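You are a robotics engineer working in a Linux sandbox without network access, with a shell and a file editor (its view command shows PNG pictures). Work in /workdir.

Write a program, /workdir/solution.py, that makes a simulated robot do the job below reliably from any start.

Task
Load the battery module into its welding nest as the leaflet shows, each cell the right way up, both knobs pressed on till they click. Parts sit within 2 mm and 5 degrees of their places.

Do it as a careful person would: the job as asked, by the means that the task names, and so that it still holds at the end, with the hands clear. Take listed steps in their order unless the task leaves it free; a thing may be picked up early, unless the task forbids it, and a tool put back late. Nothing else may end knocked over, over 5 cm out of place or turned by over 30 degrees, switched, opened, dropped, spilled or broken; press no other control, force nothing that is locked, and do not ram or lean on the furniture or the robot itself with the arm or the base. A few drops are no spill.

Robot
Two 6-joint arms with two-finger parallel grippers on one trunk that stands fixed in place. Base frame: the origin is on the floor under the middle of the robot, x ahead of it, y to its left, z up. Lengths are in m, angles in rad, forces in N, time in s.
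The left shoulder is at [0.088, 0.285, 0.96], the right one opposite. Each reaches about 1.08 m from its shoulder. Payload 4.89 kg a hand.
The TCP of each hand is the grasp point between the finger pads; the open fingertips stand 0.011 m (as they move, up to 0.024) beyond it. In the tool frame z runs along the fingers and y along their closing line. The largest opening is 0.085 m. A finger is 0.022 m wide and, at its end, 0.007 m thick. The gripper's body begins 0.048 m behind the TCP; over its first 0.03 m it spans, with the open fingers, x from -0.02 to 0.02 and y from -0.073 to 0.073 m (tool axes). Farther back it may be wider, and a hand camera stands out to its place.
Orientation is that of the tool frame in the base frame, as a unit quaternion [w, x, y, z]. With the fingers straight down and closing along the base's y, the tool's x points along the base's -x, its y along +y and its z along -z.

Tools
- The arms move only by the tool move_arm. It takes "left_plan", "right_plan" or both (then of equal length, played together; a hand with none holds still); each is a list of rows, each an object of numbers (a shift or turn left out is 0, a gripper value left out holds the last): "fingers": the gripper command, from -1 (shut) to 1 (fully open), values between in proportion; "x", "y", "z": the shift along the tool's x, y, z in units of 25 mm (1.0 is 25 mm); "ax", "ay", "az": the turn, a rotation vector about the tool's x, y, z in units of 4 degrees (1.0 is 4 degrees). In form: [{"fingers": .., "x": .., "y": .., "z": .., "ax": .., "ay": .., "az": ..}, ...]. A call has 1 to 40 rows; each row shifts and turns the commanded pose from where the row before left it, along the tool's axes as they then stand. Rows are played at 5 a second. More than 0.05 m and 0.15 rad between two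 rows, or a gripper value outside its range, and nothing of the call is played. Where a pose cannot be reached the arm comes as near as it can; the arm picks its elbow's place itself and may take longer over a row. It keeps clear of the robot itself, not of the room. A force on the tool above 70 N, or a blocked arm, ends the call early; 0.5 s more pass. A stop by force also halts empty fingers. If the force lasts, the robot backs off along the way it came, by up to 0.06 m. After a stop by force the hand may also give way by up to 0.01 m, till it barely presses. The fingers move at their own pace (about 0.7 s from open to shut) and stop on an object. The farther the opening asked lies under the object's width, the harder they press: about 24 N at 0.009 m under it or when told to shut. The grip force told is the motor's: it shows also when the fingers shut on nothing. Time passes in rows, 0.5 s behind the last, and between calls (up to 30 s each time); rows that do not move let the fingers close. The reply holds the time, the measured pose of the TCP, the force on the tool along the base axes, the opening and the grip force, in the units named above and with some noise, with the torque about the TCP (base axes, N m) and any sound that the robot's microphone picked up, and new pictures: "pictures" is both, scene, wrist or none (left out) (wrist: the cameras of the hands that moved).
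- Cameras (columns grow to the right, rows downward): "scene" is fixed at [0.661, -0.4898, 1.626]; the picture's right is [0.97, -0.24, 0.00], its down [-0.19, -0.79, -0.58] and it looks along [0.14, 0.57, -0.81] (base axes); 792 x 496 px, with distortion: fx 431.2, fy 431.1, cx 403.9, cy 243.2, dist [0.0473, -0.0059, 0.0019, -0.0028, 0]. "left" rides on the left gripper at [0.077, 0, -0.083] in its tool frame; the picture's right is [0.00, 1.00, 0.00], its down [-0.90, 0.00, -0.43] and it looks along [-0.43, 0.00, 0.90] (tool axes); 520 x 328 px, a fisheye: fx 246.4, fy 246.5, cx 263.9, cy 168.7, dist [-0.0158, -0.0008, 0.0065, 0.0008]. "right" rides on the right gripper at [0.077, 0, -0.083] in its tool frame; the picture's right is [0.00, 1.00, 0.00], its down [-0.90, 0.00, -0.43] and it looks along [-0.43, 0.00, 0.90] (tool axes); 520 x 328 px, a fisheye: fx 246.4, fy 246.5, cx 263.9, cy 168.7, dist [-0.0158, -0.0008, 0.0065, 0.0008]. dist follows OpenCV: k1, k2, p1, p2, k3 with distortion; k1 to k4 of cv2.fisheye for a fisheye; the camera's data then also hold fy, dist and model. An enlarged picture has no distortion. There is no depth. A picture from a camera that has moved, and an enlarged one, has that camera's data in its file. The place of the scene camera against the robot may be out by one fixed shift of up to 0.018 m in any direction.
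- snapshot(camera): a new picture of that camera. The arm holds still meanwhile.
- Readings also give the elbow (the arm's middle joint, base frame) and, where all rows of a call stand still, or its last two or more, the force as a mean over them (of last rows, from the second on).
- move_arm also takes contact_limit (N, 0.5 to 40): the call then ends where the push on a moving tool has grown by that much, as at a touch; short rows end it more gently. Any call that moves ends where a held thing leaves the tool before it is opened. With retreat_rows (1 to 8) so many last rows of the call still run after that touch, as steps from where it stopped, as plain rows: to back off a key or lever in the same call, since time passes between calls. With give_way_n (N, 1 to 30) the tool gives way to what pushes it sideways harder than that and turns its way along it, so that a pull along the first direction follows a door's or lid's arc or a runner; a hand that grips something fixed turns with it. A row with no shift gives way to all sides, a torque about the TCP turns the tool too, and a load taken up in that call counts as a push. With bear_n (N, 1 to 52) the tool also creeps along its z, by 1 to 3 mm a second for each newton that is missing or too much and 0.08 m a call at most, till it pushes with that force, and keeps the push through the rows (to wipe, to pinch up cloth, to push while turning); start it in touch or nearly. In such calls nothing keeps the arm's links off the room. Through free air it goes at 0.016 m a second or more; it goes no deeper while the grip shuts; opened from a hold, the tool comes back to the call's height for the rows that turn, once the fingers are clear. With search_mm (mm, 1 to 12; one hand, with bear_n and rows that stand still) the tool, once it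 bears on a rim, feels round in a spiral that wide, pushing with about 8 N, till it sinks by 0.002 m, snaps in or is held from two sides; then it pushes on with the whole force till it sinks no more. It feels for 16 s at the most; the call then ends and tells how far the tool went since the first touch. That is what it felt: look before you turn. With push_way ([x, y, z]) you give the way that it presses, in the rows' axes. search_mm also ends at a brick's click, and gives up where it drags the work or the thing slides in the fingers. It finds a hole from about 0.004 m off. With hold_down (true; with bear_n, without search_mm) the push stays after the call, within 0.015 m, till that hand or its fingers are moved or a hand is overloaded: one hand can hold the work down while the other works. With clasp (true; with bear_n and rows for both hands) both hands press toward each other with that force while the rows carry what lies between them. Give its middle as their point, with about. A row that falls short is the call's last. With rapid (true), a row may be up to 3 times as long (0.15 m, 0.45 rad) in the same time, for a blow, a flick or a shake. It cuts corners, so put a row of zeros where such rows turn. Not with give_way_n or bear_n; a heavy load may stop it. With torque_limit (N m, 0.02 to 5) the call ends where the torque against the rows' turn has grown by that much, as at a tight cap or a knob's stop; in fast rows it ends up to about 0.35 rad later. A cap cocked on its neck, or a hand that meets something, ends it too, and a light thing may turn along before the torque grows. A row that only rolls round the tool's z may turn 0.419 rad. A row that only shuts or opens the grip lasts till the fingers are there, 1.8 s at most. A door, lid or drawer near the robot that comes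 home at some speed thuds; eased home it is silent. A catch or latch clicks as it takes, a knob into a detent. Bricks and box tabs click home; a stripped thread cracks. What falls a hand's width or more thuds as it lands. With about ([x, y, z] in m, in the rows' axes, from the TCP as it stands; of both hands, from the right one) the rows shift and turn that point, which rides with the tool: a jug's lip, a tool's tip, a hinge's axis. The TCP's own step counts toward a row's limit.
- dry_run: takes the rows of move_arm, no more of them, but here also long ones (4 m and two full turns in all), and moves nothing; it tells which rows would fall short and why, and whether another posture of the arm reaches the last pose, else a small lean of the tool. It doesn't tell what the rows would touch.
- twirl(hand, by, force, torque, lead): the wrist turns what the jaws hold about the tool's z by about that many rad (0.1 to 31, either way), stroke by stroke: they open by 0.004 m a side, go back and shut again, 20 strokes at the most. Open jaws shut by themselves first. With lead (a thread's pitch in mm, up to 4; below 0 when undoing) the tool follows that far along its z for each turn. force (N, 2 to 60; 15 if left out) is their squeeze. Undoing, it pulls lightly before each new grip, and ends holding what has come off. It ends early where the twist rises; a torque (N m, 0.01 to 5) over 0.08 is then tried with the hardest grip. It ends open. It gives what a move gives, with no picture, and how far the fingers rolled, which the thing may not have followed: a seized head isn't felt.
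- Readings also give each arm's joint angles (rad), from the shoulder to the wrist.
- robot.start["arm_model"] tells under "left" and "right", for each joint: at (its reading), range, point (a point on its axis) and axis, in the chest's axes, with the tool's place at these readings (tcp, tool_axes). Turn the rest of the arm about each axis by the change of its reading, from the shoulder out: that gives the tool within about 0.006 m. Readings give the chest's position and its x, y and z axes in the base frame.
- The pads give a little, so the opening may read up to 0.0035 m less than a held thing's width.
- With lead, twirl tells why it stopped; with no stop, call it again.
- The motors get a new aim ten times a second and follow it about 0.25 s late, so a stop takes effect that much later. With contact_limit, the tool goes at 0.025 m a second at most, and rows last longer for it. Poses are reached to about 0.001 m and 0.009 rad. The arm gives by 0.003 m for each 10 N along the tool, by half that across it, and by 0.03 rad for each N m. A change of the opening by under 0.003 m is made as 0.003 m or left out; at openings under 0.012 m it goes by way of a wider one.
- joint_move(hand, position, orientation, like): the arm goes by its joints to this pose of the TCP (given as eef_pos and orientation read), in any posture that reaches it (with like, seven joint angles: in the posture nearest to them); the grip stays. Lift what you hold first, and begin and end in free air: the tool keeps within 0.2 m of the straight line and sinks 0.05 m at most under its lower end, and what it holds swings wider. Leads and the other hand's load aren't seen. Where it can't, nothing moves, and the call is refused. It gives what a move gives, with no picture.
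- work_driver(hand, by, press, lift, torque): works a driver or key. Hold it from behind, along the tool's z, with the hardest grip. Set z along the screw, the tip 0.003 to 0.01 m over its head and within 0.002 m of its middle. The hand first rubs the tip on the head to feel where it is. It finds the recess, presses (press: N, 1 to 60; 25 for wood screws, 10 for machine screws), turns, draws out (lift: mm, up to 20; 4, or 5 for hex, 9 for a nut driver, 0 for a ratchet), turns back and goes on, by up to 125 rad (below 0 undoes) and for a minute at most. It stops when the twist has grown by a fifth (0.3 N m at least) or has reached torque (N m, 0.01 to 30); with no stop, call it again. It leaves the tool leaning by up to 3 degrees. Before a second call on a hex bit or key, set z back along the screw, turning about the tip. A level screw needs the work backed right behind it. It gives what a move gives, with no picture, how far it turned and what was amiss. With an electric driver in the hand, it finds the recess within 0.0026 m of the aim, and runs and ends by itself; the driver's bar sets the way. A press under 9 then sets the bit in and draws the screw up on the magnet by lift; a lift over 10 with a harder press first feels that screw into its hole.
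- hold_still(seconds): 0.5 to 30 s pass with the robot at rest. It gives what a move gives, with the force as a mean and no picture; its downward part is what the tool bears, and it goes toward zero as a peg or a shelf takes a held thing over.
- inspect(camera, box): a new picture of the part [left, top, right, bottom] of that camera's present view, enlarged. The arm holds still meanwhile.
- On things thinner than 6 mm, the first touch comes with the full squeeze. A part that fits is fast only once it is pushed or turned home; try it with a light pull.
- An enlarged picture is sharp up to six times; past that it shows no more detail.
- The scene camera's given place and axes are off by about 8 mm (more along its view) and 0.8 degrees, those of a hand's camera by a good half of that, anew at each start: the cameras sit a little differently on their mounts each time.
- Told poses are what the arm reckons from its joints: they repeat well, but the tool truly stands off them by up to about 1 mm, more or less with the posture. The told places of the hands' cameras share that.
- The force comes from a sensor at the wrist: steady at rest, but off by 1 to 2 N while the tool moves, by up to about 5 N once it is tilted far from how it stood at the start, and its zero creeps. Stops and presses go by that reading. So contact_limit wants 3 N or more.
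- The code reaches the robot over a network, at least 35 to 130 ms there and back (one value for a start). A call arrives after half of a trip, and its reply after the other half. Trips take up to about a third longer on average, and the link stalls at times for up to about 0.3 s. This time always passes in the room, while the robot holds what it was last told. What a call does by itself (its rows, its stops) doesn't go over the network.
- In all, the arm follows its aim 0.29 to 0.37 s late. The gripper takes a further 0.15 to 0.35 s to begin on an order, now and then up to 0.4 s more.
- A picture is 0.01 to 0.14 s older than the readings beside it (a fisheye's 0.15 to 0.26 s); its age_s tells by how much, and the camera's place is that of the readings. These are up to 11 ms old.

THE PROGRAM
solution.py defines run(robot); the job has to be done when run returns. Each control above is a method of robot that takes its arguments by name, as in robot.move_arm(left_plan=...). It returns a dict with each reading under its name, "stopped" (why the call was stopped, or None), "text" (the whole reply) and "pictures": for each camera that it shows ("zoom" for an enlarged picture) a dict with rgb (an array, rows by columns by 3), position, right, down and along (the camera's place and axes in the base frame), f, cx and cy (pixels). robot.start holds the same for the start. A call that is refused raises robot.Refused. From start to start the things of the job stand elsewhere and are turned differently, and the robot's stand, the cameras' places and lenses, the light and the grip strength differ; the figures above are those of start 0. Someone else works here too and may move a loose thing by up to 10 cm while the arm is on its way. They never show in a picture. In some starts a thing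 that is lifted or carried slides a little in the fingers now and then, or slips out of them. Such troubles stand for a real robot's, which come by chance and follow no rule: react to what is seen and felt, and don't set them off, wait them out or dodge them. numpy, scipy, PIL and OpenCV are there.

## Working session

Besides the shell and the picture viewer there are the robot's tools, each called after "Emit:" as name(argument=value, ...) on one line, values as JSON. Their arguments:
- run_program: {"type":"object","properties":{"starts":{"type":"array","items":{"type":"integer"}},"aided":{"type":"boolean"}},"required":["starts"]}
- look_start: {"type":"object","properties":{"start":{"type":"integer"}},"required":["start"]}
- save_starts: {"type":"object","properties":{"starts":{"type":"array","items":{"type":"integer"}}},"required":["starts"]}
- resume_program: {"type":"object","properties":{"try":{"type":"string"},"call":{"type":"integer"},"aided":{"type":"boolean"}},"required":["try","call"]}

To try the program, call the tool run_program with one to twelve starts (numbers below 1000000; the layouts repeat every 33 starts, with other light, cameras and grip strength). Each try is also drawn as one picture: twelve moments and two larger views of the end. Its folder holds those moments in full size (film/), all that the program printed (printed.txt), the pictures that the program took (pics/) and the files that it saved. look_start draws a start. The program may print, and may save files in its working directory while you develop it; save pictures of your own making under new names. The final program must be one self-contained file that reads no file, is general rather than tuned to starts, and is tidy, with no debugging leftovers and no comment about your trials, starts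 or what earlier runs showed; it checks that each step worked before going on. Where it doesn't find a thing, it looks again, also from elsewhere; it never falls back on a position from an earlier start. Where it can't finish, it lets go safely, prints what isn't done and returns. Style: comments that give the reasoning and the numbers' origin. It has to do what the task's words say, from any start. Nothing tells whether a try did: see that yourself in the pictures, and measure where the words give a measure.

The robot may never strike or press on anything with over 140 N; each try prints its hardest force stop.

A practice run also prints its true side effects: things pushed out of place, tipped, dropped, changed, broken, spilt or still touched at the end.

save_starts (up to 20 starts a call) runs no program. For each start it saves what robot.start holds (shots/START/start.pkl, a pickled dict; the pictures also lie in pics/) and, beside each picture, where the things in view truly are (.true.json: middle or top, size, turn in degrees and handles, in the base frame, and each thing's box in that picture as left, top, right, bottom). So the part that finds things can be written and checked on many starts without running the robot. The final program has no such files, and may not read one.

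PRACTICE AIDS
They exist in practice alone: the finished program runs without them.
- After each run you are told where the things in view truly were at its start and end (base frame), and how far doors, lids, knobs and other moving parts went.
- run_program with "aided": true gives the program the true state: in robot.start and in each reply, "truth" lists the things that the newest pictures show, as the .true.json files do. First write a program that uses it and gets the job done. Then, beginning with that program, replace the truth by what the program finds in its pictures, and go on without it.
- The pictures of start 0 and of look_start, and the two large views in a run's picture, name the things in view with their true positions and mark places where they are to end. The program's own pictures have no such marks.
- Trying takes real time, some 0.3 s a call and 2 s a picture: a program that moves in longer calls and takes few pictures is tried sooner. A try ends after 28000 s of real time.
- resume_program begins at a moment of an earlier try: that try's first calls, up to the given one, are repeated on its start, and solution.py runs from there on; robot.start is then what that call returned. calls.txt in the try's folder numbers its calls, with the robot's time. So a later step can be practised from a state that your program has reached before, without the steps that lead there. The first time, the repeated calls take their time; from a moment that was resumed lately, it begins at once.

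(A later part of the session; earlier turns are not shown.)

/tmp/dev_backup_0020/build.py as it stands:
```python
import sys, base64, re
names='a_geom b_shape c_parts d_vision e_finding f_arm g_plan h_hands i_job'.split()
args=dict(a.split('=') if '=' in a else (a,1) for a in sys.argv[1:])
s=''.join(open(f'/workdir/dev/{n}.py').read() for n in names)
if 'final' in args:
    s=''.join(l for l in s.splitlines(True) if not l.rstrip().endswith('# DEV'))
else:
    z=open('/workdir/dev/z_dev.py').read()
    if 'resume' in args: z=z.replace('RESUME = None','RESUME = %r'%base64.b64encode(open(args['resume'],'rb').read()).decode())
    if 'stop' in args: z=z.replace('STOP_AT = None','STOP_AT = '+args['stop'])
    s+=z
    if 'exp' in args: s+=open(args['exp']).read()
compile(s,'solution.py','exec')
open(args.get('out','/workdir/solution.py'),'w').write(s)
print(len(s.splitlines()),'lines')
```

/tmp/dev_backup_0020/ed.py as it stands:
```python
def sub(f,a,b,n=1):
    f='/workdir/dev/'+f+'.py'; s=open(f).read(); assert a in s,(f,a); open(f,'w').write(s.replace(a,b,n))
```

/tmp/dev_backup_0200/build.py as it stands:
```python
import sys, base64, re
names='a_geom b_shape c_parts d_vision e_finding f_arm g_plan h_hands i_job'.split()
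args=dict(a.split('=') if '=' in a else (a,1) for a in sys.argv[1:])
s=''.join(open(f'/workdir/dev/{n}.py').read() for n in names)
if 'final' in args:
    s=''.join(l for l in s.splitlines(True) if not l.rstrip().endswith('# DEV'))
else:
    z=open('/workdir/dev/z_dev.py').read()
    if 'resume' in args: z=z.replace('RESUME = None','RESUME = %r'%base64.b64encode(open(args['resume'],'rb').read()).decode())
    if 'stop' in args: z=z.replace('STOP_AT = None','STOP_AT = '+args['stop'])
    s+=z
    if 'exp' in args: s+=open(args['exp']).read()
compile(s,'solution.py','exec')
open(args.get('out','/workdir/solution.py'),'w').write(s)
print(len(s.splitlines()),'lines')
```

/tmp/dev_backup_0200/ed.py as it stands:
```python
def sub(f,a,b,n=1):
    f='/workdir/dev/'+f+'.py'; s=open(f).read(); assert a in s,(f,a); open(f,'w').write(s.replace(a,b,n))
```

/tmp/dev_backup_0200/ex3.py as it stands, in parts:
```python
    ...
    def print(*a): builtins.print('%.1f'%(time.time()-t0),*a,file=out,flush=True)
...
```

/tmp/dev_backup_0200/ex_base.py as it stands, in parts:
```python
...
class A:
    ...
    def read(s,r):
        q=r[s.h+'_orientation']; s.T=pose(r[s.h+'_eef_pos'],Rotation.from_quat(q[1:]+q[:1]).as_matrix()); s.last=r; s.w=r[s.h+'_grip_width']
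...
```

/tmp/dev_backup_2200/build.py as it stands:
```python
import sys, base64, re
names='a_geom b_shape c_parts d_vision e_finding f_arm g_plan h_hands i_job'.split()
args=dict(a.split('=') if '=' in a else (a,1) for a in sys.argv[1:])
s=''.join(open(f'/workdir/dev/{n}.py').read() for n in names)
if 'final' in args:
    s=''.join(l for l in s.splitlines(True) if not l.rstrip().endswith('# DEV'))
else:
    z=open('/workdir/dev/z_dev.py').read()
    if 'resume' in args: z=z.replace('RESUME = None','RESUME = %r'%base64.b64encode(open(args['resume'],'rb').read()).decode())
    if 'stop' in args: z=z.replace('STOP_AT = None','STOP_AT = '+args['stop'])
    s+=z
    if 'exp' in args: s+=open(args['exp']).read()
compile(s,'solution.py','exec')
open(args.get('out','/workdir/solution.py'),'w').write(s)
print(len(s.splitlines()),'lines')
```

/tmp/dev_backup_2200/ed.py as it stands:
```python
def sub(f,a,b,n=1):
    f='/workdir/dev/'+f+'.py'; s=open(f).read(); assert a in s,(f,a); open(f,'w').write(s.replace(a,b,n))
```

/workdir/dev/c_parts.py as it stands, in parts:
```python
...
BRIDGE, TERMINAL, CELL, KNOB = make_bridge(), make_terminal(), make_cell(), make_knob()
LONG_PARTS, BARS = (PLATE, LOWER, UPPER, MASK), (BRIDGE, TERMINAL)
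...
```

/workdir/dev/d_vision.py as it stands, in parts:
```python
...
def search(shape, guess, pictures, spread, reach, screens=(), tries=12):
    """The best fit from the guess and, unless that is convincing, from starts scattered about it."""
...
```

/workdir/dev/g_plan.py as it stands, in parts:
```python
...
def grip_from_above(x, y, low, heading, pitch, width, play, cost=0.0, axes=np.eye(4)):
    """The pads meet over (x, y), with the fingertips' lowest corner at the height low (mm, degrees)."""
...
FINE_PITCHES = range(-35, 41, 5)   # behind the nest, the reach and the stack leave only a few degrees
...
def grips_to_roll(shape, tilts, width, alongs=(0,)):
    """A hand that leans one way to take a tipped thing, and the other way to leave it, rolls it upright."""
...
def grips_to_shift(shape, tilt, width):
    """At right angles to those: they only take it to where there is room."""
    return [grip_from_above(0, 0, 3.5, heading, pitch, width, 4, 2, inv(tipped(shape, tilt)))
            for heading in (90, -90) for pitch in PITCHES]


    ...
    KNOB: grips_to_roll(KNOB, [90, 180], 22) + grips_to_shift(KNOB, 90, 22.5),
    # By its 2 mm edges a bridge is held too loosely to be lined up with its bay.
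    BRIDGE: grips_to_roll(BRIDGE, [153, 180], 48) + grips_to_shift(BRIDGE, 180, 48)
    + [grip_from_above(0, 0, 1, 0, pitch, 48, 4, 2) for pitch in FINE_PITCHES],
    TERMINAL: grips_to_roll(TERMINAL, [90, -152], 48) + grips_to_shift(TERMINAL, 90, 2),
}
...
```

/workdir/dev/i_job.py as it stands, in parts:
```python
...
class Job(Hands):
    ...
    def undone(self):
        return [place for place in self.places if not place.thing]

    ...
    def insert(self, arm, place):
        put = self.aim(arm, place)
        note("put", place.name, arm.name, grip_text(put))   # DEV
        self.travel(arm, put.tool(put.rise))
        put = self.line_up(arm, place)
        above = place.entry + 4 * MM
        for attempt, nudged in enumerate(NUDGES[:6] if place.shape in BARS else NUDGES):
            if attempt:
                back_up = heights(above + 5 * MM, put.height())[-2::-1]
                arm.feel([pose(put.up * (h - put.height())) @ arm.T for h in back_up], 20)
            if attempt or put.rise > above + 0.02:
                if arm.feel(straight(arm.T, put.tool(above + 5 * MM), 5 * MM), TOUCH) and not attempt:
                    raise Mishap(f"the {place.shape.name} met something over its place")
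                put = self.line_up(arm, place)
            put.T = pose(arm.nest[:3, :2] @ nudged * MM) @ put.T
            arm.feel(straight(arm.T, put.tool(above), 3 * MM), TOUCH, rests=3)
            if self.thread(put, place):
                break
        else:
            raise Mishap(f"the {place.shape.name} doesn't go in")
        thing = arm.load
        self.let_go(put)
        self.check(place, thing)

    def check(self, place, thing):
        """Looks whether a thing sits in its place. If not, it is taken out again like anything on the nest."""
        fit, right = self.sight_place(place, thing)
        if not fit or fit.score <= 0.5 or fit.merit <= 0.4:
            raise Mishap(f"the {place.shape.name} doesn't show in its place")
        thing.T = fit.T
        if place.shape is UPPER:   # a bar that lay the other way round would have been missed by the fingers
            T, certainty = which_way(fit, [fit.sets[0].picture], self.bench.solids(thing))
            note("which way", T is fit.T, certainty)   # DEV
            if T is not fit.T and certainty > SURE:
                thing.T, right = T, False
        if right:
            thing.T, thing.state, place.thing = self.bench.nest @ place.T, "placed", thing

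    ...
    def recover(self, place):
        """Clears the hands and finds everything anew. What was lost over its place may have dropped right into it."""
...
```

```bash
cd /workdir; export OPENBLAS_NUM_THREADS=1; cat > /tmp/e1.py <<'EOF'
exec(open('/workdir/dev/ed.py').read())
sub('g_plan','''    # By its 2 mm edges a bridge is held too loosely to be lined up with its bay.
    BRIDGE: grips_to_roll(BRIDGE, [153, 180], 48) + grips_to_shift(BRIDGE, 180, 48)
    + [grip_from_above(0, 0, 1, 0, pitch, 48, 4, 2) for pitch in FINE_PITCHES],
''','''    # By the ends of its ridge, a bridge is held too loosely to be lined up with its bay.
    BRIDGE: grips_to_roll(BRIDGE, [153, 180], 48) + grips_to_shift(BRIDGE, 180, 48)
    + [grip_from_above(0, 0, low, 0, pitch, 48, 4, 2 + low / 5) for low in (1.5, 5.5) for pitch in FINE_PITCHES],
''')
EOF
python3 /tmp/e1.py; python3 dev/build.py; L=$(ls dev/bench | sed 's/.pkl//' | sort -n); A=$(echo "$L" | head -35 | tr '\n' ' '); B=$(echo "$L" | tail -n +36 | tr '\n' ' '); (timeout 560 python3 dev/mc3.py 5 $A > /tmp/mcA.txt 2>&1 &) ; timeout 560 python3 dev/mc3.py 5 $B > /tmp/mcB.txt 2>&1; sleep 5; cat /tmp/mcA.txt /tmp/mcB.txt
```

```text
2512 lines
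3 5003 ok ['detour bridg@insul'] 53s
20 5020 ok [] 40s
33 5033 ok ['detour lower@insul', 'detour bridg@insul'] 87s
37 5037 ok ['detour bridg@insul', 'detour lower@lower'] 42s
38 5038 ok [] 77s
39 5039 ok ['detour termi@cell '] 40s
40 5040 ok [] 49s
41 5041 ok ['detour lower@lower'] 41s
42 5042 ok [] 35s
44 5044 ok ['detour bridg@insul'] 66s
75 5075 ok ['insulatin 6.5'] 54s
76 5076 ok ['detour lower@insul', 'detour bridg@insul', 'detour termi@insul'] 50s
77 5077 ok ['detour bridg@insul'] 58s
78 5078 ok ['detour lower@insul'] 50s
79 5079 ok ['detour lower@lower'] 57s
80 5080 ok ['detour termi@insul'] 42s
81 5081 ok ['detour bridg@insul', 'detour termi@insul'] 75s
82 5082 ok ['detour lower@lower'] 46s
83 5083 ok ['detour lower@insul', 'detour bridg@insul'] 37s
84 5084 ok ['detour bridg@insul', 'detour bridg@insul'] 65s
```

```bash
cd /workdir; export OPENBLAS_NUM_THREADS=1; (nohup python3 dev/mc3.py 5 100 101 85 87 88 89 90 91 92 93 61 96 97 98 > /tmp/mcC.txt 2>&1 &); ls runs/037_start117/meta | grep state | tail -12; grep -an "MISHAP\|fetch\|put " runs/037_start117/log.txt | tail -40 | cut -c1-200; cat dev/x5.py
```

```text
0608.state
0612.state
0689.state
0693.state
0770.state
0774.state
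0851.state
0855.state
0932.state
0936.state
1013.state
1019.state
363: 799 c261 t602 put cell 3 of the front row left G(3 0 82) pitch -10 heading -135 open 33 gap 14.0 cost 0.00+1.69
379: 825 c271 t620 fetch battery cell (963.1 298.3 740.0) yaw -0.0 tilt 0.1 left G(3 0 82) pitch -10 heading -180 open 33 gap 0.0 cost 0.16+0.63
392: 850 c283 t650 put cell 4 of the front row right G(-3 0 -12) pitch -10 heading -135 open 33 gap 14.0 cost 0.00+1.94
409: 875 c294 t674 fetch battery cell (1025.0 328.9 740.0) yaw 0.0 tilt 0.0 left G(9 0 82) pitch -30 heading 165 open 33 gap 0.0 cost 1.44+0.42
416: 887 c300 t691 put cell 5 of the front row left G(10 0 83) pitch -30 heading 120 open 33 gap 14.0 cost 0.00+1.53
418: 889 c301 t694 MISHAP the battery cell slipped out of the fingers
438: 963 c319 t717 fetch battery cell (931.7 152.8 749.3) yaw 151.8 tilt 90.1 left G(-16 -0 40) pitch -35 heading 151 open 33 gap 0.0 cost 0.20+0.58
452:1003 c330 t775 fetch battery cell (716.1 -49.4 809.9) yaw -104.8 tilt 179.9 right G(0 0 -11) pitch 0 heading -135 open 33 gap 0.0 cost 0.00+0.32
466:1036 c343 t814 put cell 5 of the front row left G(-3 0 82) pitch 10 heading -60 open 33 gap 14.0 cost 0.00+2.58
486:1071 c357 t850 fetch upper cell frame (812.6 -258.1 750.8) yaw -91.5 tilt 1.1 right G(12 0 22) pitch -10 heading -91 open 68 gap 0.0 cost 0.24+0.52
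492:1084 c362 t862 put upper cell frame right G(12 0 23) pitch -10 heading -90 open 68 gap 0.0 cost 0.00+0.44
518:1122 c377 t889 fetch terminal bus bar (717.1 136.4 740.0) yaw -107.7 tilt 0.0 right G(9 0 29) pitch -5 heading -108 open 36 gap 0.0 cost 0.54+0.18
524:1129 c382 t901 put terminal bus bar right G(8 0 28) pitch -5 heading -90 open 36 gap 1.5 cost 0.00+1.13
561:1189 c409 t938 fetch bridge bus bar (675.1 9.9 739.9) yaw 90.3 tilt 0.0 left G(-0 2 29) pitch -5 heading -180 open 18 gap 0.0 cost 0.04+0.42
568:1198 c415 t956 MISHAP the bridge bus bar slipped out of the fingers
585:1237 c433 t983 fetch bridge bus bar (676.3 10.2 739.7) yaw 90.2 tilt 0.1 left G(-0 2 29) pitch -5 heading -180 open 18 gap 0.0 cost 0.04+0.31
591:1249 c438 t1007 put left bridge bus bar left G(-0 1 29) pitch -5 heading -180 open 18 gap 1.5 cost 0.00+0.38
604:1262 c447 t1018 fetch bridge bus bar (754.6 27.3 739.9) yaw 9.9 tilt 0.0 left G(4 0 28) pitch -15 heading -170 open 56 gap 0.0 cost 2.36+0.20
610:1270 c452 t1032 put middle bridge bus bar left G(5 0 29) pitch -15 heading 90 open 56 gap 1.5 cost 0.00+0.74
616:1281 c457 t1041 MISHAP the bridge bus bar slipped out of the fingers
677:1524 c531 t1232 fetch bridge bus bar (832.0 26.0 840.4) yaw 179.7 tilt 178.9 left G(-11 0 -14) pitch -45 heading -179 open 60 gap 0.0 cost 1.32+0.93
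683:1535 c536 t1244 MISHAP the fingers met something on the way to the bridge bus bar
744:1776 c610 t1437 fetch bridge bus bar (832.0 25.9 840.0) yaw 179.6 tilt 178.8 left G(-11 0 -14) pitch -46 heading -179 open 60 gap 0.0 cost 1.32+1.06
748:1782 c612 t1442 fetch bridge bus bar (825.8 26.9 837.4) yaw 179.7 tilt 175.7 left G(1 -0 -16) pitch -12 heading 180 open 60 gap 0.0 cost 1.20+1.31
754:1796 c617 t1455 MISHAP the fingers met something on the way to the bridge bus bar
815:1999 c691 t1635 fetch bridge bus bar (832.4 25.8 840.0) yaw 179.5 tilt 178.8 left G(11 0 -14) pitch -46 heading -179 open 60 gap 0.0 cost 1.32+1.05
819:2007 c693 t1640 fetch bridge bus bar (826.3 26.4 837.4) yaw 179.5 tilt 175.5 left G(1 -0 -16) pitch -12 heading 180 open 60 gap 0.0 cost 1.20+1.30
825:2020 c698 t1654 MISHAP the fingers met something on the way to the bridge bus bar
886:2261 c772 t1840 fetch bridge bus bar (832.2 26.1 840.1) yaw 179.6 tilt 179.0 left G(11 0 -14) pitch -46 heading -180 open 60 gap 0.0 cost 1.32+1.00
890:2267 c774 t1844 fetch bridge bus bar (826.0 26.6 837.6) yaw 179.7 tilt 175.5 left G(1 -0 -16) pitch -12 heading 180 open 60 gap 0.0 cost 1.20+1.26
896:2281 c779 t1856 MISHAP the fingers met something on the way to the bridge bus bar
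957:2452 c853 t2007 fetch bridge bus bar (832.4 25.7 839.6) yaw 179.6 tilt 178.5 left G(11 0 -14) pitch -46 heading -179 open 60 gap 0.0 cost 1.32+1.26
961:2457 c855 t2011 fetch bridge bus bar (826.5 26.2 837.3) yaw 179.7 tilt 175.2 left G(1 -0 -16) pitch -13 heading 180 open 60 gap 0.0 cost 1.20+1.44
967:2466 c860 t2022 MISHAP the fingers met something on the way to the bridge bus bar
1028:2625 c934 t2180 fetch bridge bus bar (831.9 25.8 840.0) yaw 179.5 tilt 178.8 left G(-11 0 -14) pitch -46 heading -179 open 60 gap 0.0 cost 1.32+1.07
1032:2630 c936 t2184 fetch bridge bus bar (825.9 26.7 837.6) yaw 179.5 tilt 175.6 left G(1 -0 -16) pitch -12 heading 180 open 60 gap 0.0 cost 1.20+1.21
1038:2640 c941 t2195 MISHAP the fingers met something on the way to the bridge bus bar
1099:2824 c1015 t2361 fetch bridge bus bar (832.0 25.9 840.3) yaw 179.6 tilt 179.1 left G(-11 0 -14) pitch -46 heading -180 open 60 gap 0.0 cost 1.32+0.87
1105:2835 c1019 t2367 fetch bridge bus bar (825.5 26.2 837.2) yaw 179.8 tilt 175.8 left G(1 -0 -16) pitch -12 heading 180 open 60 gap 0.0 cost 1.20+1.35
1111:2848 c1024 t2379 MISHAP the fingers met something on the way to the bridge bus bar

_restore = restore
def restore(job, state=None):
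    r = _restore(job, state)
    for t in job.bench.loose: t.certainty = 0
    job.survey()
    return r
```

```bash
cd /workdir; cat > dev/x6.py <<'EOF'

_restore = restore
def restore(job, state=None):
    r = _restore(job, state)
    job.recover(job.undone[0])
    return r
EOF
sed -n '/^def restore/,/^$/p' dev/z_dev.py; sed -n '/^def checkpoint/,/^$/p' dev/z_dev.py; python3 dev/build.py resume=runs/037_start117/meta/0447.state exp=dev/x6.py; sed -n 455,459p runs/037_start117/calls.txt | cut -c1-200
```

```text
def restore(job, state=None):
    if not RESUME and not state:
        return False
    state = state or pickle.loads(base64.b64decode(RESUME))
    job.bench.front = state['front']
    job.bench.things = []
    for name, T, s, c in state['things']:
        job.bench.things.append(Thing(_SHAPES[name], T, s))
        job.bench.things[-1].certainty = c
    for a, d in zip(job.arms, state['arms']):
        a.__dict__.update({k: v for k, v in d.items() if k != 'T' or not RESUME})
    job.places = places(state['plus'])
    for p, i in zip(job.places, state['placed']):
        p.thing = None if i is None else job.bench.things[i]
    return True
def checkpoint(job):
    b = job.bench
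    state = dict(calls=_S['calls'], start=_S['start'], front=b.front, things=[(t.shape.name, t.T, t.state, t.certainty) for t in b.things],
                 arms=[dict(mount=a.mount, white=a.white, nest=a.nest, T=a.T) for a in job.arms],
                 plus=[p.T[2, 2] > 0 for p in job.places[2:7]], placed=[b.things.index(p.thing) if p.thing else None for p in job.places])
    os.makedirs('meta', exist_ok=True)
    pickle.dump(state, open('meta/%04d.state' % _S['calls'], 'wb'))
    todo = [i for i, p in enumerate(job.places) if not p.thing]
    note('=== checkpoint', job.places[todo[0]].name if todo else 'end')
    if STOP_AT is not None and todo and todo[0] >= STOP_AT:
        raise Impasse('dev stop')

2518 lines
455 1039.1 s move_arm
456 1039.2 s inspect
457 1041.1 s move_arm
458 1045.4 s move_arm
459 1047.5 s move_arm
```

Emit:
resume_program(try="037_start117", call=457)

```text
start 117: the program ran to its end; ended at 1203 s after 76 calls; force stops 0; side effects: none; picture: runs/038_start117/film.png
truly, at the start (base frame, m): insulating plate middle [0.735, -0.26, 0.752], turned -90.0 degrees; lower cell frame middle [0.929, -0.379, 0.775], turned 83.0 degrees; upper cell frame middle [0.812, -0.259, 0.758], turned -92.0 degrees; battery cell middle [0.844, 0.424, 0.775], turned 121.0 degrees; battery cell middle [1.024, 0.328, 0.775], turned 164.0 degrees; battery cell middle [0.828, 0.337, 0.775], turned -90.0 degrees; battery cell middle [0.963, 0.298, 0.775], turned 97.0 degrees; battery cell middle [0.828, 0.285, 0.775], turned -90.0 degrees; battery cell middle [0.882, 0.285, 0.775], turned -90.0 degrees; battery cell middle [0.828, 0.233, 0.775], turned -90.0 degrees; battery cell middle [0.882, 0.233, 0.775], turned -90.0 degrees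; battery cell middle [0.69, 0.082, 0.775], turned 31.0 degrees; battery cell middle [0.882, 0.181, 0.775], turned -90.0 degrees; bridge bus bar middle [0.93, -0.052, 0.746], turned 30.0 degrees; bridge bus bar middle [0.755, 0.028, 0.746], turned -171.0 degrees; terminal bus bar middle [0.718, 0.137, 0.746], turned -108.0 degrees
truly, at the end (base frame, m): insulating plate middle [0.835, 0.01, 0.757], turned 90.0 degrees; lower cell frame middle [0.835, 0.01, 0.788], turned 90.0 degrees; upper cell frame middle [0.835, 0.01, 0.825], turned -90.0 degrees; battery cell middle [0.848, 0.036, 0.794], turned 76.0 degrees; battery cell middle [0.822, -0.042, 0.794], turned 19.0 degrees; battery cell middle [0.848, 0.062, 0.794], turned -135.0 degrees; battery cell middle [0.822, -0.016, 0.794], turned 59.0 degrees; battery cell middle [0.848, -0.016, 0.794], turned -27.0 degrees; battery cell middle [0.822, 0.036, 0.794], turned -37.0 degrees; battery cell middle [0.848, -0.042, 0.794], turned -135.0 degrees; battery cell middle [0.822, 0.01, 0.794], turned -7.0 degrees; battery cell middle [0.848, 0.01, 0.794], turned 16.0 degrees; battery cell middle [0.822, 0.062, 0.794], turned 175.0 degrees; bridge bus bar middle [0.835, 0.049, 0.835], turned 90.0 degrees; bridge bus bar middle [0.836, -0.002, 0.837], turned 90.0 degrees; terminal bus bar middle [0.835, -0.042, 0.835], turned -90.0 degrees
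The module is loaded and both knobs have clicked.
```

```bash
cd /workdir; grep -av "^ *[0-9]* c[0-9]* t[0-9]*    " runs/038_start117/log.txt | cut -c1-220 | head -60; ls runs/038_start117/fits | head -30
```

```text
 963 c465 t1068 found welding mask (689.7 389.0 739.5) yaw -156.0 tilt 0.3 score 0.92 merit 0.92 sure inf
 971 c465 t1068 found knob (648.7 -220.8 740.0) yaw -0.0 tilt 0.0 score 0.87 merit 0.84 sure 0.37
 971 c465 t1068 found knob (666.5 -59.3 740.0) yaw 0.0 tilt 0.0 score 0.84 merit 0.84 sure 0.38
 990 c468 t1090 fit seated bridge bus bar score 0.69 merit 0.69 n 97 moved [-0.5 0.4 7.6 | 1.14 0.35 0.10] err [0.2 0.5 1.5 | 1.12 0.89 0.41] (835.3 -2.6 837.3) yaw -89.6 tilt 1.2 pics [468]
 990 c468 t1090 fit askew bridge bus bar score 0.93 merit 0.87 n 73 moved [0.1 3.2 1.2 | 4.56 -1.23 -0.21] err [0.1 0.4 1.1 | 1.16 0.97 0.39] (838.1 -3.2 830.9) yaw -90.0 tilt 4.7 pics [468]
 993 c470 t1093 fit seated bridge bus bar score 0.86 merit 0.80 n 73 moved [-0.2 1.8 1.7 | 0.15 0.09 0.41] err [0.3 0.3 1.0 | 1.20 0.78 0.49] (836.8 -2.8 831.4) yaw -89.3 tilt 0.2 pics [470]
 993 c470 t1093 === checkpoint welding mask
1001 c473 t1103 fit stack stack score 0.60 merit 0.33 n 296 moved [-0.7 0.7 -0.3 | 0.00 -0.00 0.04] err [0.2 0.1 0.3 | 0.05 0.05 0.12] (835.7 10.5 755.5) yaw -89.7 tilt 0.0 pics [473]
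1001 c473 t1103 fetch welding mask (689.8 389.0 739.9) yaw -156.0 tilt 0.0 left G(12 0 29) pitch -10 heading -156 open 68 gap 0.0 cost 0.24+0.32
1004 c475 t1107 fit sight welding mask score 0.93 merit 0.93 n 234 moved [0.1 0.3 -0.1 | -0.00 -0.02 0.03] err [0.3 0.1 0.4 | 0.29 0.22 0.11] (689.9 388.7 739.8) yaw -156.0 tilt 0.0 pics [475]
1011 c478 t1117 put welding mask left G(13 0 30) pitch -10 heading 90 open 68 gap 0.0 cost 0.00+0.58
1018 c480 t1122 fit load welding mask score 0.85 merit 0.83 n 222 moved [0.3 0.0 -3.2 | -0.08 -2.33 0.19] err [0.3 0.2 0.3 | 0.42 0.19 0.13] (836.9 10.6 875.4) yaw 90.6 tilt 2.4 pics [480]
1021 c482 t1124 fit load welding mask score 0.88 merit 0.86 n 222 moved [-0.0 -0.0 -0.0 | -0.02 0.02 0.00] err [0.3 0.2 0.3 | 0.42 0.18 0.13] (836.0 10.9 856.7) yaw 90.5 tilt 0.3 pics [482]
1030 c488 t1132 fit load welding mask score 0.89 merit 0.85 n 210 moved [0.1 -0.0 0.0 | -0.05 -0.14 0.01] err [0.3 0.2 0.2 | 0.42 0.18 0.13] (835.4 10.4 840.7) yaw 90.1 tilt 0.3 pics [488]
1041 c489 t1135 height 1.9 gap 0.0 off [-0.3 -0.5 0.1 | -0.60 -0.16 0.22]
1048 c492 t1139 fit seated welding mask score 0.69 merit 0.67 n 219 moved [0.1 -0.3 1.3 | 0.82 -0.15 -0.24] err [0.3 0.3 0.3 | 1.12 0.32 0.13] (835.4 10.4 832.8) yaw -90.0 tilt 0.8 pics [492]
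1048 c492 t1139 === checkpoint left knob
1048 c492 t1139 fetch knob (666.6 -59.2 740.0) yaw 0.0 tilt 0.0 left G(0 0 35) pitch -0 heading 75 open 34 gap 0.0 cost 0.00+0.17
1052 c494 t1141 fit sight knob score 0.80 merit 0.80 n 56 moved [0.5 -0.8 0.0 | 0.00 -0.01 -0.00] err [0.2 0.3 0.6 | 0.29 0.30 4.00] (667.1 -60.0 740.0) yaw -0.0 tilt 0.0 pics [494]
1058 c497 t1151 put left knob left G(-0 0 35) pitch 0 heading 90 open 34 gap 0.0 cost 0.00+0.12
1062 c499 t1154 loose load [-0.6 -0.0 -0.6 | 0.00 -0.41 0.00] 1.00 firm 1.00
1062 c499 t1154 fit load knob score 1.00 merit 0.84 n 49 moved [-0.2 0.0 0.0 | 0.00 -0.02 -0.00] err [0.2 0.2 0.2 | 0.48 0.48 0.50] (834.4 90.9 878.7) yaw 90.3 tilt 0.5 pics [499]
1062 c499 t1154 fit stack stack score 0.70 merit 0.29 n 216 moved [-0.6 0.4 -0.1 | 0.01 0.00 -0.12] err [0.2 0.2 0.4 | 0.05 0.05 0.17] (835.5 10.3 755.7) yaw -89.9 tilt 0.0 pics [499]
1074 c502 t1161 height 1.0 gap 0.0 off [0.0 -0.1 -0.0 | -0.15 -0.15 -0.24]
1084 c503 t1164 knob height -0.2 heard: snap
1089 c506 t1167 fit seated knob score 1.00 merit 1.00 n 58 moved [0.1 -0.0 -0.1 | 0.08 -0.07 0.00] err [0.5 0.2 1.0 | 0.86 1.40 1.50] (835.3 90.2 851.6) yaw -89.9 tilt 0.1 pics [506]
1089 c506 t1167 === checkpoint right knob
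1089 c506 t1167 fetch knob (649.5 -221.1 740.0) yaw -0.0 tilt 0.0 right G(3 0 36) pitch -10 heading -150 open 34 gap 0.0 cost 0.16+0.28
1093 c509 t1174 fit sight knob score 0.95 merit 0.95 n 56 moved [1.0 0.3 0.1 | -0.01 0.01 0.00] err [0.3 0.2 0.6 | 0.29 0.30 4.00] (650.5 -220.7 740.1) yaw 0.0 tilt 0.0 pics [509]
1099 c512 t1182 put right knob right G(3 0 35) pitch -10 heading -135 open 34 gap 0.0 cost 0.00+0.24
1102 c514 t1185 loose load [-0.7 0.0 -0.3 | -0.01 0.31 -0.00] 0.90 firm 0.89
1102 c514 t1185 fit load knob score 0.89 merit 0.74 n 53 moved [-0.2 0.0 0.0 | -0.00 -0.03 0.00] err [0.3 0.2 0.2 | 0.48 0.49 0.50] (836.9 -71.0 877.2) yaw -135.1 tilt 0.2 pics [514]
1103 c514 t1185 fit stack stack score 0.75 merit 0.43 n 414 moved [0.3 -0.2 0.1 | 0.01 0.00 -0.04] err [0.2 0.1 0.4 | 0.05 0.05 0.10] (834.8 9.5 755.9) yaw -89.8 tilt 0.0 pics [514]
1114 c517 t1191 height 4.2 gap 0.0 off [-0.1 0.6 0.0 | 0.59 -0.15 -0.24]
1126 c518 t1194 knob height -0.1 heard: pop, snap
1132 c521 t1198 fit seated knob score 0.96 merit 0.96 n 70 moved [-0.4 0.1 0.2 | 0.17 0.03 -0.00] err [0.4 0.4 0.8 | 1.14 1.17 1.50] (835.1 -70.1 852.1) yaw -89.8 tilt 0.2 pics [521]
0468_askew.jpg
0468_seated.jpg
0470_seated.jpg
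0473_stack.jpg
0475_sight.jpg
0480_load.jpg
0482_load.jpg
0488_load.jpg
0492_seated.jpg
0494_sight.jpg
0499_load.jpg
0499_stack.jpg
0506_seated.jpg
0509_sight.jpg
0514_load.jpg
0514_stack.jpg
0521_seated.jpg
```

```bash
cd /workdir; export OPENBLAS_NUM_THREADS=1; cat > /tmp/e1.py <<'EOF'
exec(open('/workdir/dev/ed.py').read())
sub('i_job','def check(self, place, thing):','def check(self, place, thing, dropped=False):')
sub('i_job','''        if right:
            thing.T, thing.state''','''        # A bar with one edge on its bay's wall looks all but seated, so one that fell there is put in anew.
        if right and not (dropped and place.shape in BARS):
            thing.T, thing.state''')
sub('i_job','''                self.check(place, thing)
                self.bench.things +=''','''                self.check(place, thing, dropped=True)
                self.bench.things +=''')
EOF
python3 /tmp/e1.py; python3 dev/build.py resume=runs/037_start117/meta/0447.state exp=dev/x6.py
python3 - <<'EOF'
import glob,re,collections,numpy as np
H=collections.defaultdict(list)
for f in sorted(glob.glob('/workdir/runs/0[23][6-8]_*/log.txt')):
    name=None
    for l in open(f,errors='ignore'):
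        m=re.search(r' t\d+ put (.*?) (left|right) G',l)
        if m: name=m.group(1)
        m=re.search(r' t\d+ height (-?[\d.]+) gap (-?[\d.]+)',l)
        if m and name: last=(float(m.group(1))-float(m.group(2)),f[14:28]); H[re.sub(r'cell \d.*','cell',name)].append(last)
for k,v in H.items():
    a=np.array([x[0] for x in v]); print(k,len(a),np.round(np.percentile(a,[0,10,50,90,100]),1),[x for x in v if x[0]>1.2][:8] if 'knob' not in k else '')
EOF
cat /tmp/mcC.txt
```

```text
2519 lines
insulating plate 46 [-1.  -0.4  0.1  0.7  1.1] []
lower cell frame 46 [-0.8 -0.6 -0.2  0.2  0.5] []
cell 457 [-2.7 -0.9  0.   1.1  1.9] [(1.6, '027_start76/lo'), (1.5, '027_start78/lo'), (1.4, '027_start80/lo'), (1.3, '027_start81/lo'), (1.4, '027_start82/lo'), (1.4, '027_start82/lo'), (1.5, '028_start90/lo'), (1.7, '028_start91/lo')]
upper cell frame 44 [-1.3 -1.1 -0.6 -0.1  0.6] []
welding mask 43 [-1.1 -0.7 -0.3  0.5  1.9] [(1.9, '028_start92/lo'), (1.9, '038_start117/l')]
left knob 55 [0.4 0.9 1.7 7.1 8.2] 
right knob 52 [0.5 1.  1.7 7.3 7.8] 
100 5100 ok ['detour lower@lower'] 53s
101 5101 ok ['detour termi@insul'] 40s
85 5085 ok ['detour termi@insul'] 46s
87 5087 ok ['detour bridg@insul'] 45s
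88 5088 ok ['insulatin 5.5', 'detour lower@lower'] 44s
89 5089 ok ['detour bridg@insul'] 41s
90 5090 NO WAY upper cell frame ['detour bridg@insul', 'detour termi@insul']
91 5091 ok ['detour bridg@insul', 'detour lower@lower'] 49s
92 5092 ok ['detour termi@insul', 'detour lower@lower'] 42s
93 5093 ok ['detour termi@insul', 'detour lower@lower'] 63s
61 5061 ok ['detour bridg@insul', 'detour lower@lower'] 39s
96 5096 ok ['detour lower@insul'] 61s
97 5097 ok [] 37s
98 5098 ok [] 55s
```

Emit:
resume_program(try="037_start117", call=457)

```text
start 117: the program ran to its end; ended at 1738 s after 359 calls; force stops 0; side effects: none; picture: runs/039_start117/film.png
truly, at the start (base frame, m): insulating plate middle [0.735, -0.26, 0.752], turned -90.0 degrees; lower cell frame middle [0.929, -0.379, 0.775], turned 83.0 degrees; upper cell frame middle [0.812, -0.259, 0.758], turned -92.0 degrees; battery cell middle [0.844, 0.424, 0.775], turned 121.0 degrees; battery cell middle [1.024, 0.328, 0.775], turned 164.0 degrees; battery cell middle [0.828, 0.337, 0.775], turned -90.0 degrees; battery cell middle [0.963, 0.298, 0.775], turned 97.0 degrees; battery cell middle [0.828, 0.285, 0.775], turned -90.0 degrees; battery cell middle [0.882, 0.285, 0.775], turned -90.0 degrees; battery cell middle [0.828, 0.233, 0.775], turned -90.0 degrees; battery cell middle [0.882, 0.233, 0.775], turned -90.0 degrees; battery cell middle [0.69, 0.082, 0.775], turned 31.0 degrees; battery cell middle [0.882, 0.181, 0.775], turned -90.0 degrees; bridge bus bar middle [0.93, -0.052, 0.746], turned 30.0 degrees; bridge bus bar middle [0.755, 0.028, 0.746], turned -171.0 degrees; terminal bus bar middle [0.718, 0.137, 0.746], turned -108.0 degrees
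truly, at the end (base frame, m): insulating plate middle [0.835, 0.01, 0.757], turned 90.0 degrees; lower cell frame middle [0.835, 0.01, 0.788], turned 90.0 degrees; upper cell frame middle [0.835, 0.01, 0.825], turned -90.0 degrees; battery cell middle [0.822, -0.042, 0.794], turned 19.0 degrees; battery cell middle [0.822, -0.016, 0.794], turned 59.0 degrees; battery cell middle [0.822, 0.036, 0.794], turned -37.0 degrees; battery cell middle [0.822, 0.01, 0.794], turned -7.0 degrees; battery cell middle [0.848, 0.01, 0.794], turned 16.0 degrees; battery cell middle [0.822, 0.062, 0.794], turned 175.0 degrees; bridge bus bar middle [0.834, 0.049, 0.835], turned 90.0 degrees; bridge bus bar middle [0.835, -0.003, 0.835], turned 91.0 degrees; terminal bus bar middle [0.834, -0.042, 0.835], turned -90.0 degrees; welding mask middle [0.835, 0.01, 0.841], turned -90.0 degrees; lock knob middle [0.835, 0.09, 0.863], turned -69.0 degrees; lock knob middle [0.835, -0.07, 0.863], turned 106.0 degrees
Trying again: the fingers missed the bridge bus bar
Trying again: the bridge bus bar is no longer where it was
Trying again: the bridge bus bar slipped out of the fingers
The module is loaded and both knobs have clicked.
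```

```bash
cd /workdir; grep -av "^ *[0-9]* c[0-9]* t[0-9]*    " runs/039_start117/log.txt | grep -av "found welding\|found knob" | cut -c1-220 | head -70; grep -a "MISHAP\|height\|seated bri\|seated term\|seated weld" runs/028_start92/log.txt | tail -22 | cut -c1-200
```

```text
  52 c468 t1087 fit seated bridge bus bar score 0.67 merit 0.67 n 94 moved [1.1 0.6 7.3 | 1.23 -0.63 -0.22] err [0.2 0.5 1.5 | 1.15 0.92 0.46] (835.5 -4.1 837.0) yaw -90.0 tilt 1.4 pics [468]
  52 c468 t1087 fit askew bridge bus bar score 0.83 merit 0.80 n 83 moved [0.5 2.3 2.5 | 5.96 -1.79 -0.91] err [0.2 0.4 1.3 | 1.36 0.97 0.41] (837.3 -3.6 832.2) yaw -90.7 tilt 6.2 pics [468]
  56 c470 t1090 fit seated bridge bus bar score 0.82 merit 0.77 n 73 moved [0.3 1.8 2.1 | -0.05 -0.05 0.61] err [0.3 0.4 1.0 | 1.24 0.68 0.51] (836.7 -3.4 831.8) yaw -89.1 tilt 0.1 pics [470]
  78 c487 t1111 found bridge bus bar (836.7 -3.4 831.8) yaw -89.1 tilt 0.1 score 0.49 merit 0.49 recalled
 103 c505 t1138 found bridge bus bar (836.7 -3.4 831.8) yaw -89.1 tilt 0.1 score 0.62 merit 0.62 recalled
 135 c523 t1169 found bridge bus bar (836.7 -3.4 831.8) yaw -89.1 tilt 0.1 score 0.62 merit 0.62 recalled
 138 c523 t1169 === checkpoint middle bridge bus bar
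 140 c523 t1169 fetch bridge bus bar (836.7 -3.4 831.8) yaw -89.1 tilt 0.1 left G(-0 3 29) pitch -10 heading -179 open 18 gap 0.0 cost 0.16+0.23
 150 c525 t1181 fit sight bridge bus bar score 0.86 merit 0.86 n 99 moved [0.9 -2.9 5.5 | 0.02 0.75 -0.68] err [0.1 0.4 0.6 | 0.67 1.07 0.50] (833.9 -4.4 837.3) yaw -89.8 tilt 0.7 pics [525]
 161 c529 t1191 MISHAP the fingers missed the bridge bus bar
 190 c547 t1215 found bridge bus bar (833.9 -4.4 837.3) yaw -89.8 tilt 0.7 score 0.85 merit 0.85 recalled
 202 c550 t1228 fit seated bridge bus bar score 0.70 merit 0.70 n 97 moved [1.4 0.1 7.1 | 1.33 0.04 0.23] err [0.2 0.6 1.8 | 1.14 1.01 0.44] (835.1 -4.5 836.8) yaw -89.5 tilt 1.3 pics [550]
 204 c550 t1228 fit askew bridge bus bar score 0.73 merit 0.72 n 89 moved [1.2 1.6 3.4 | 6.22 -1.31 -0.29] err [0.3 0.5 2.0 | 2.11 1.16 0.36] (836.6 -4.3 833.1) yaw -90.1 tilt 6.4 pics [550]
 208 c552 t1232 fit seated bridge bus bar score 0.81 merit 0.68 n 48 moved [1.0 1.7 0.8 | -0.00 -0.01 1.45] err [0.6 0.4 1.8 | 1.27 0.75 0.56] (836.7 -4.1 830.5) yaw -88.3 tilt 0.0 pics [552]
 233 c569 t1253 found bridge bus bar (836.7 -4.1 830.5) yaw -88.3 tilt 0.0 score 0.63 merit 0.61 recalled
 264 c587 t1287 found bridge bus bar (836.7 -4.1 830.5) yaw -88.3 tilt 0.0 score 0.63 merit 0.61 recalled
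 297 c605 t1318 found bridge bus bar (836.7 -4.1 830.5) yaw -88.3 tilt 0.0 score 0.63 merit 0.61 recalled
 300 c605 t1318 === checkpoint middle bridge bus bar
 312 c608 t1335 fit side bridge bus bar score 0.83 merit 0.83 n 88 moved [4.8 1.1 10.7 | 179.61 -1.55 -5.89] err [0.8 0.2 1.2 | 1.03 0.72 0.51] (838.0 -8.8 841.2) yaw -89.3 tilt 176.2 pics [608]
 312 c608 t1335 certainty inf
 312 c608 t1335 === checkpoint middle bridge bus bar
 315 c608 t1335 fetch bridge bus bar (838.0 -8.8 841.2) yaw -89.3 tilt 176.2 left G(-11 0 -14) pitch -41 heading 91 open 60 gap 0.0 cost 1.32+1.29
 323 c611 t1347 fit sight bridge bus bar score 0.48 merit 0.48 n 88 moved [-0.8 3.3 -1.8 | -0.27 -0.82 1.71] err [1.4 0.3 0.6 | 0.94 0.80 0.71] (834.7 -8.2 843.1) yaw -91.0 tilt 175.4 pics [611]
 323 c611 t1347 MISHAP the bridge bus bar is no longer where it was
 376 c632 t1397 fit seated bridge bus bar score 0.87 merit 0.87 n 97 moved [1.6 -0.4 9.4 | 0.74 0.12 0.15] err [0.1 0.4 1.0 | 0.91 1.19 0.47] (834.6 -4.7 839.1) yaw -89.6 tilt 0.7 pics [632]
 379 c632 t1397 fit askew bridge bus bar score 0.69 merit 0.69 n 93 moved [0.8 1.8 3.2 | 6.25 -1.09 -0.23] err [0.3 0.5 1.9 | 2.14 1.37 0.43] (836.8 -3.8 833.0) yaw -90.0 tilt 6.3 pics [632]
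 382 c634 t1401 fit seated bridge bus bar score 0.66 merit 0.66 n 92 moved [0.3 1.0 9.4 | 0.36 -0.17 -0.04] err [0.5 0.3 1.1 | 1.08 1.29 0.44] (836.0 -3.3 839.1) yaw -89.8 tilt 0.4 pics [634]
 385 c634 t1401 fit askew bridge bus bar score 0.78 merit 0.78 n 91 moved [2.7 1.6 6.6 | 4.73 0.46 0.18] err [0.4 0.2 1.0 | 1.28 0.62 0.37] (836.6 -5.7 836.3) yaw -89.5 tilt 4.8 pics [634]
 411 c651 t1428 found bridge bus bar (834.6 -4.7 839.1) yaw -89.6 tilt 0.7 score 0.67 merit 0.67 recalled
 442 c669 t1456 found bridge bus bar (834.6 -4.7 839.1) yaw -89.6 tilt 0.7 score 0.63 merit 0.63 recalled
 476 c687 t1486 found bridge bus bar (834.6 -4.7 839.1) yaw -89.6 tilt 0.7 score 0.97 merit 0.97 recalled
 479 c687 t1486 === checkpoint middle bridge bus bar
 481 c687 t1486 fetch bridge bus bar (834.6 -4.7 839.1) yaw -89.6 tilt 0.7 left G(-0 3 29) pitch -11 heading -180 open 18 gap 0.0 cost 0.16+0.22
 492 c689 t1500 fit sight bridge bus bar score 0.86 merit 0.86 n 99 moved [0.2 -0.7 -2.6 | -0.19 0.19 0.03] err [0.1 0.4 0.6 | 0.68 1.05 0.51] (833.9 -4.9 836.5) yaw -89.6 tilt 0.6 pics [689]
 501 c692 t1508 set down (716.0 9.7 740.0) yaw 90.2 tilt 0.0 left G(-0 3 29) pitch -10 heading -180 open 18 gap 0.0 cost 0.16+0.32
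 504 c694 t1510 loose load [0.1 -2.2 -3.4 | -2.55 -0.01 -0.07] 0.73 firm 0.22
 504 c694 t1510 fit load bridge bus bar score 0.66 merit 0.46 n 61 moved [0.1 -2.2 -3.4 | -2.55 -0.01 -0.07] err [0.2 0.9 0.9 | 1.05 0.55 0.51] (716.2 9.0 824.3) yaw 90.2 tilt 1.9 pics [694]
 512 c698 t1520 fit sight bridge bus bar score 1.00 merit 1.00 n 97 moved [0.0 -1.8 -0.2 | 0.07 0.01 0.61] err [0.1 0.3 0.5 | 0.28 0.28 0.31] (717.8 9.8 739.8) yaw 90.8 tilt 0.1 pics [698]
 512 c698 t1520 === checkpoint middle bridge bus bar
 513 c698 t1520 fetch bridge bus bar (717.8 9.8 739.8) yaw 90.8 tilt 0.1 left G(-0 3 29) pitch -10 heading -179 open 18 gap 0.0 cost 0.16+0.05
 515 c700 t1522 fit sight bridge bus bar score 1.00 merit 1.00 n 97 moved [0.5 0.1 -0.1 | 0.06 0.02 0.09] err [0.1 0.3 0.5 | 0.28 0.28 0.31] (717.6 10.3 739.7) yaw 90.9 tilt 0.1 pics [700]
 521 c703 t1531 put middle bridge bus bar left G(-0 4 29) pitch -10 heading -180 open 18 gap 1.5 cost 0.00+0.37
 522 c704 t1533 MISHAP the bridge bus bar slipped out of the fingers
 555 c722 t1561 found bridge bus bar (769.1 -18.7 753.2) yaw 175.5 tilt 153.8 score 0.78 merit 0.78 sure inf
 556 c722 t1561 === checkpoint middle bridge bus bar
 561 c722 t1561 fetch bridge bus bar (769.1 -18.7 753.2) yaw 175.5 tilt 153.8 left G(-5 -0 -9) pitch 1 heading 175 open 60 gap 0.0 cost 0.00+0.71
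 570 c724 t1576 fit sight bridge bus bar score 0.83 merit 0.83 n 88 moved [-0.1 -0.8 1.9 | -0.84 -0.83 -0.88] err [0.2 0.2 0.7 | 1.04 0.30 0.52] (770.0 -19.5 751.5) yaw 176.5 tilt 153.0 pics [724]
 578 c727 t1587 set down (716.0 9.7 752.0) yaw 90.2 tilt 180.0 left G(-5 -0 -9) pitch 27 heading 90 open 60 gap 3.0 cost 0.00+0.62
 585 c729 t1592 loose load [-0.1 0.0 1.1 | -0.05 5.59 0.21] 0.95 firm 0.46
 585 c729 t1592 fit load bridge bus bar score 0.95 merit 0.81 n 64 moved [-0.1 0.0 1.1 | -0.05 5.59 0.21] err [0.2 0.2 1.0 | 0.59 2.05 0.38] (716.0 9.3 839.3) yaw 89.9 tilt 175.1 pics [729]
 596 c733 t1601 fit sight bridge bus bar score 1.00 merit 1.00 n 94 moved [0.2 -0.2 12.4 | -179.78 0.82 -0.19] err [0.2 0.1 0.7 | 1.17 0.72 0.31] (715.8 9.9 739.6) yaw 90.7 tilt 0.2 pics [733]
 596 c733 t1601 === checkpoint middle bridge bus bar
 596 c733 t1601 fetch bridge bus bar (715.8 9.9 739.6) yaw 90.7 tilt 0.2 left G(-0 3 29) pitch -10 heading -179 open 18 gap 0.0 cost 0.16+0.38
 600 c735 t1606 fit sight bridge bus bar score 1.00 merit 1.00 n 97 moved [0.4 0.2 -0.0 | 0.04 -0.01 -0.06] err [0.1 0.3 0.5 | 0.27 0.28 0.30] (715.6 10.3 739.6) yaw 90.7 tilt 0.3 pics [735]
 607 c738 t1616 put middle bridge bus bar left G(-0 2 30) pitch -10 heading -180 open 18 gap 1.5 cost 0.00+0.26
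 610 c740 t1617 fit stack stack score 0.92 merit 0.61 n 437 moved [-0.5 0.1 -0.6 | -0.01 0.01 -0.02] err [0.1 0.1 0.2 | 0.05 0.05 0.08] (835.2 10.2 755.1) yaw -89.8 tilt 0.0 pics [740]
 614 c742 t1620 fit stack stack score 0.82 merit 0.50 n 379 moved [-0.4 0.1 -0.4 | 0.01 0.00 0.08] err [0.1 0.1 0.3 | 0.05 0.05 0.08] (835.1 10.1 755.3) yaw -89.7 tilt 0.0 pics [742]
 618 c744 t1625 bar height 1.7 [ 0.4  -0.2   0.2   0.04  0.08 -0.03]
 618 c744 t1625 bar height 1.7 [ 0.4  -0.2   0.2   0.04  0.08 -0.03]
 622 c747 t1627 fit seated bridge bus bar score 1.00 merit 0.93 n 79 moved [-0.1 0.2 -0.4 | -0.16 -0.20 0.18] err [0.1 0.5 0.6 | 0.66 0.74 0.41] (835.4 -2.8 828.9) yaw -89.5 tilt 0.3 pics [747]
 622 c747 t1627 === checkpoint welding mask
 626 c749 t1632 fit stack stack score 0.70 merit 0.38 n 286 moved [-0.2 0.5 -0.6 | 0.00 0.00 -0.14] err [0.1 0.1 0.4 | 0.05 0.05 0.11] (835.5 10.0 755.2) yaw -89.9 tilt 0.0 pics [749]
 626 c749 t1632 fetch welding mask (689.6 388.5 740.0) yaw -156.0 tilt 0.0 left G(-12 0 29) pitch 10 heading -156 open 68 gap 0.0 cost 0.24+0.25
 629 c751 t1635 fit sight welding mask score 0.95 merit 0.95 n 234 moved [-0.7 0.0 -0.3 | -0.00 0.02 0.02] err [0.2 0.1 0.4 | 0.30 0.25 0.11] (690.2 388.8 739.7) yaw -156.0 tilt 0.0 pics [751]
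 637 c754 t1645 put welding mask left G(-14 0 30) pitch 10 heading -90 open 68 gap 0.0 cost 0.00+0.48
 643 c756 t1649 fit load welding mask score 0.96 merit 0.87 n 191 moved [0.0 0.1 0.1 | -0.03 -0.13 -0.11] err [0.2 0.2 0.3 | 0.51 0.35 0.15] (832.9 9.4 878.2) yaw -90.1 tilt 0.2 pics [756]
 646 c758 t1651 fit load welding mask score 0.94 merit 0.85 n 192 moved [-0.0 0.0 -0.0 | -0.01 -0.07 -0.02] err [0.2 0.2 0.3 | 0.51 0.34 0.14] (835.9 10.1 856.5) yaw -90.1 tilt 0.3 pics [758]
 656 c765 t1660 fit load welding mask score 0.96 merit 0.86 n 186 moved [-0.1 -0.0 -0.0 | -0.02 0.10 0.02] err [0.2 0.2 0.3 | 0.51 0.36 0.15] (835.8 10.3 840.2) yaw -90.0 tilt 0.4 pics [765]
 663 c766 t1664 height -0.7 gap 0.0 off [-0.2 0.1 -0.0 | 0.08 0.02 0.09]
 668 c769 t1667 fit seated welding mask score 0.88 merit 0.85 n 216 moved [-0.2 -0.3 -0.5 | 0.17 -0.24 -0.04] err [0.2 0.3 0.5 | 1.03 0.47 0.14] (835.2 10.2 830.7) yaw -90.0 tilt 0.3 pics [769]
 586 c265 t600 height 14.3 gap 14.0 off [-1.1 -0.1 0.2 | 0.15 0.17 0.14]
 628 c288 t654 height 13.4 gap 14.0 off [-0.1 0.5 0.0 | -0.01 0.02 -0.27]
 656 c304 t687 height 14.3 gap 14.0 off [0.4 0.1 -0.2 | -0.01 0.39 0.06]
 714 c339 t749 height -0.0 gap 0.0 off [-1.0 0.2 0.2 | 0.04 -0.08 -0.13]
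 734 c353 t773 bar height 1.4 [-0.8  -1.3   0.4   0.19 -0.1   0.  ]
 734 c353 t773 bar height 1.4 [-0.8  -1.3   0.4   0.19 -0.1   0.  ]
 738 c356 t776 fit seated terminal bus bar score 1.00 merit 0.87 n 43 moved [-0.1 0.5 -0.1 | -0.14 0.08 -0.33] err [0.6 0.2 0.9 | 1.10 0.64 0.74] (835.3 -92.4 828.6) yaw -90.2 tilt 0.2 pics [356]
 745 c362 t789 MISHAP the fingers missed the bridge bus bar
 783 c390 t835 bar height 0.9 [ 0.2  -0.7  -0.4   0.09  0.02  0.03]
 783 c390 t835 bar height 0.9 [ 0.2  -0.7  -0.4   0.09  0.02  0.03]
 786 c393 t838 fit seated bridge bus bar score 0.74 merit 0.69 n 77 moved [0.1 -0.1 1.0 | -0.24 -0.51 0.24] err [0.1 0.5 0.6 | 0.81 0.76 0.36] (836.2 -1.1 830.0) yaw -89.5 tilt 0.6 pics [393]
 811 c405 t865 bar height 1.3 [ 0.6   0.6   0.   -0.08  0.09  0.  ]
 811 c405 t865 bar height 1.3 [ 0.6   0.6   0.   -0.08  0.09  0.  ]
 816 c408 t868 fit seated bridge bus bar score 0.80 merit 0.80 n 99 moved [-0.3 0.5 0.7 | -0.02 0.19 -0.00] err [0.1 0.5 0.6 | 0.91 0.76 0.39] (835.8 -53.3 829.2) yaw -89.8 tilt 0.2 pics [408]
 859 c428 t909 height 1.9 gap 0.0 off [-0.1 -0.0 0.0 | 0.06 0.80 0.12]
 864 c431 t912 fit seated welding mask score 0.88 merit 0.85 n 219 moved [-0.2 -0.1 1.9 | 0.10 -0.03 -0.06] err [0.3 0.2 0.3 | 0.61 0.21 0.14] (835.2 -40.2 832.6) yaw -89.9 tilt 0.1 pics [431]
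 877 c441 t930 height 8.2 gap 0.0 off [0.2 0.6 -0.0 | 0.04 -0.28 0.38]
 884 c447 t939 height 2.4 gap 0.0 off [-0.1 0.1 0.0 | 0.05 0.51 -0.29]
 886 c448 t942 knob height 2.4 
 890 c449 t946 knob height 0.0 heard: snap
 914 c463 t977 height 2.6 gap 0.0 off [0.3 -0.1 -0.0 | -0.10 -0.09 0.05]
 918 c464 t980 knob height 0.9 heard: snap
```

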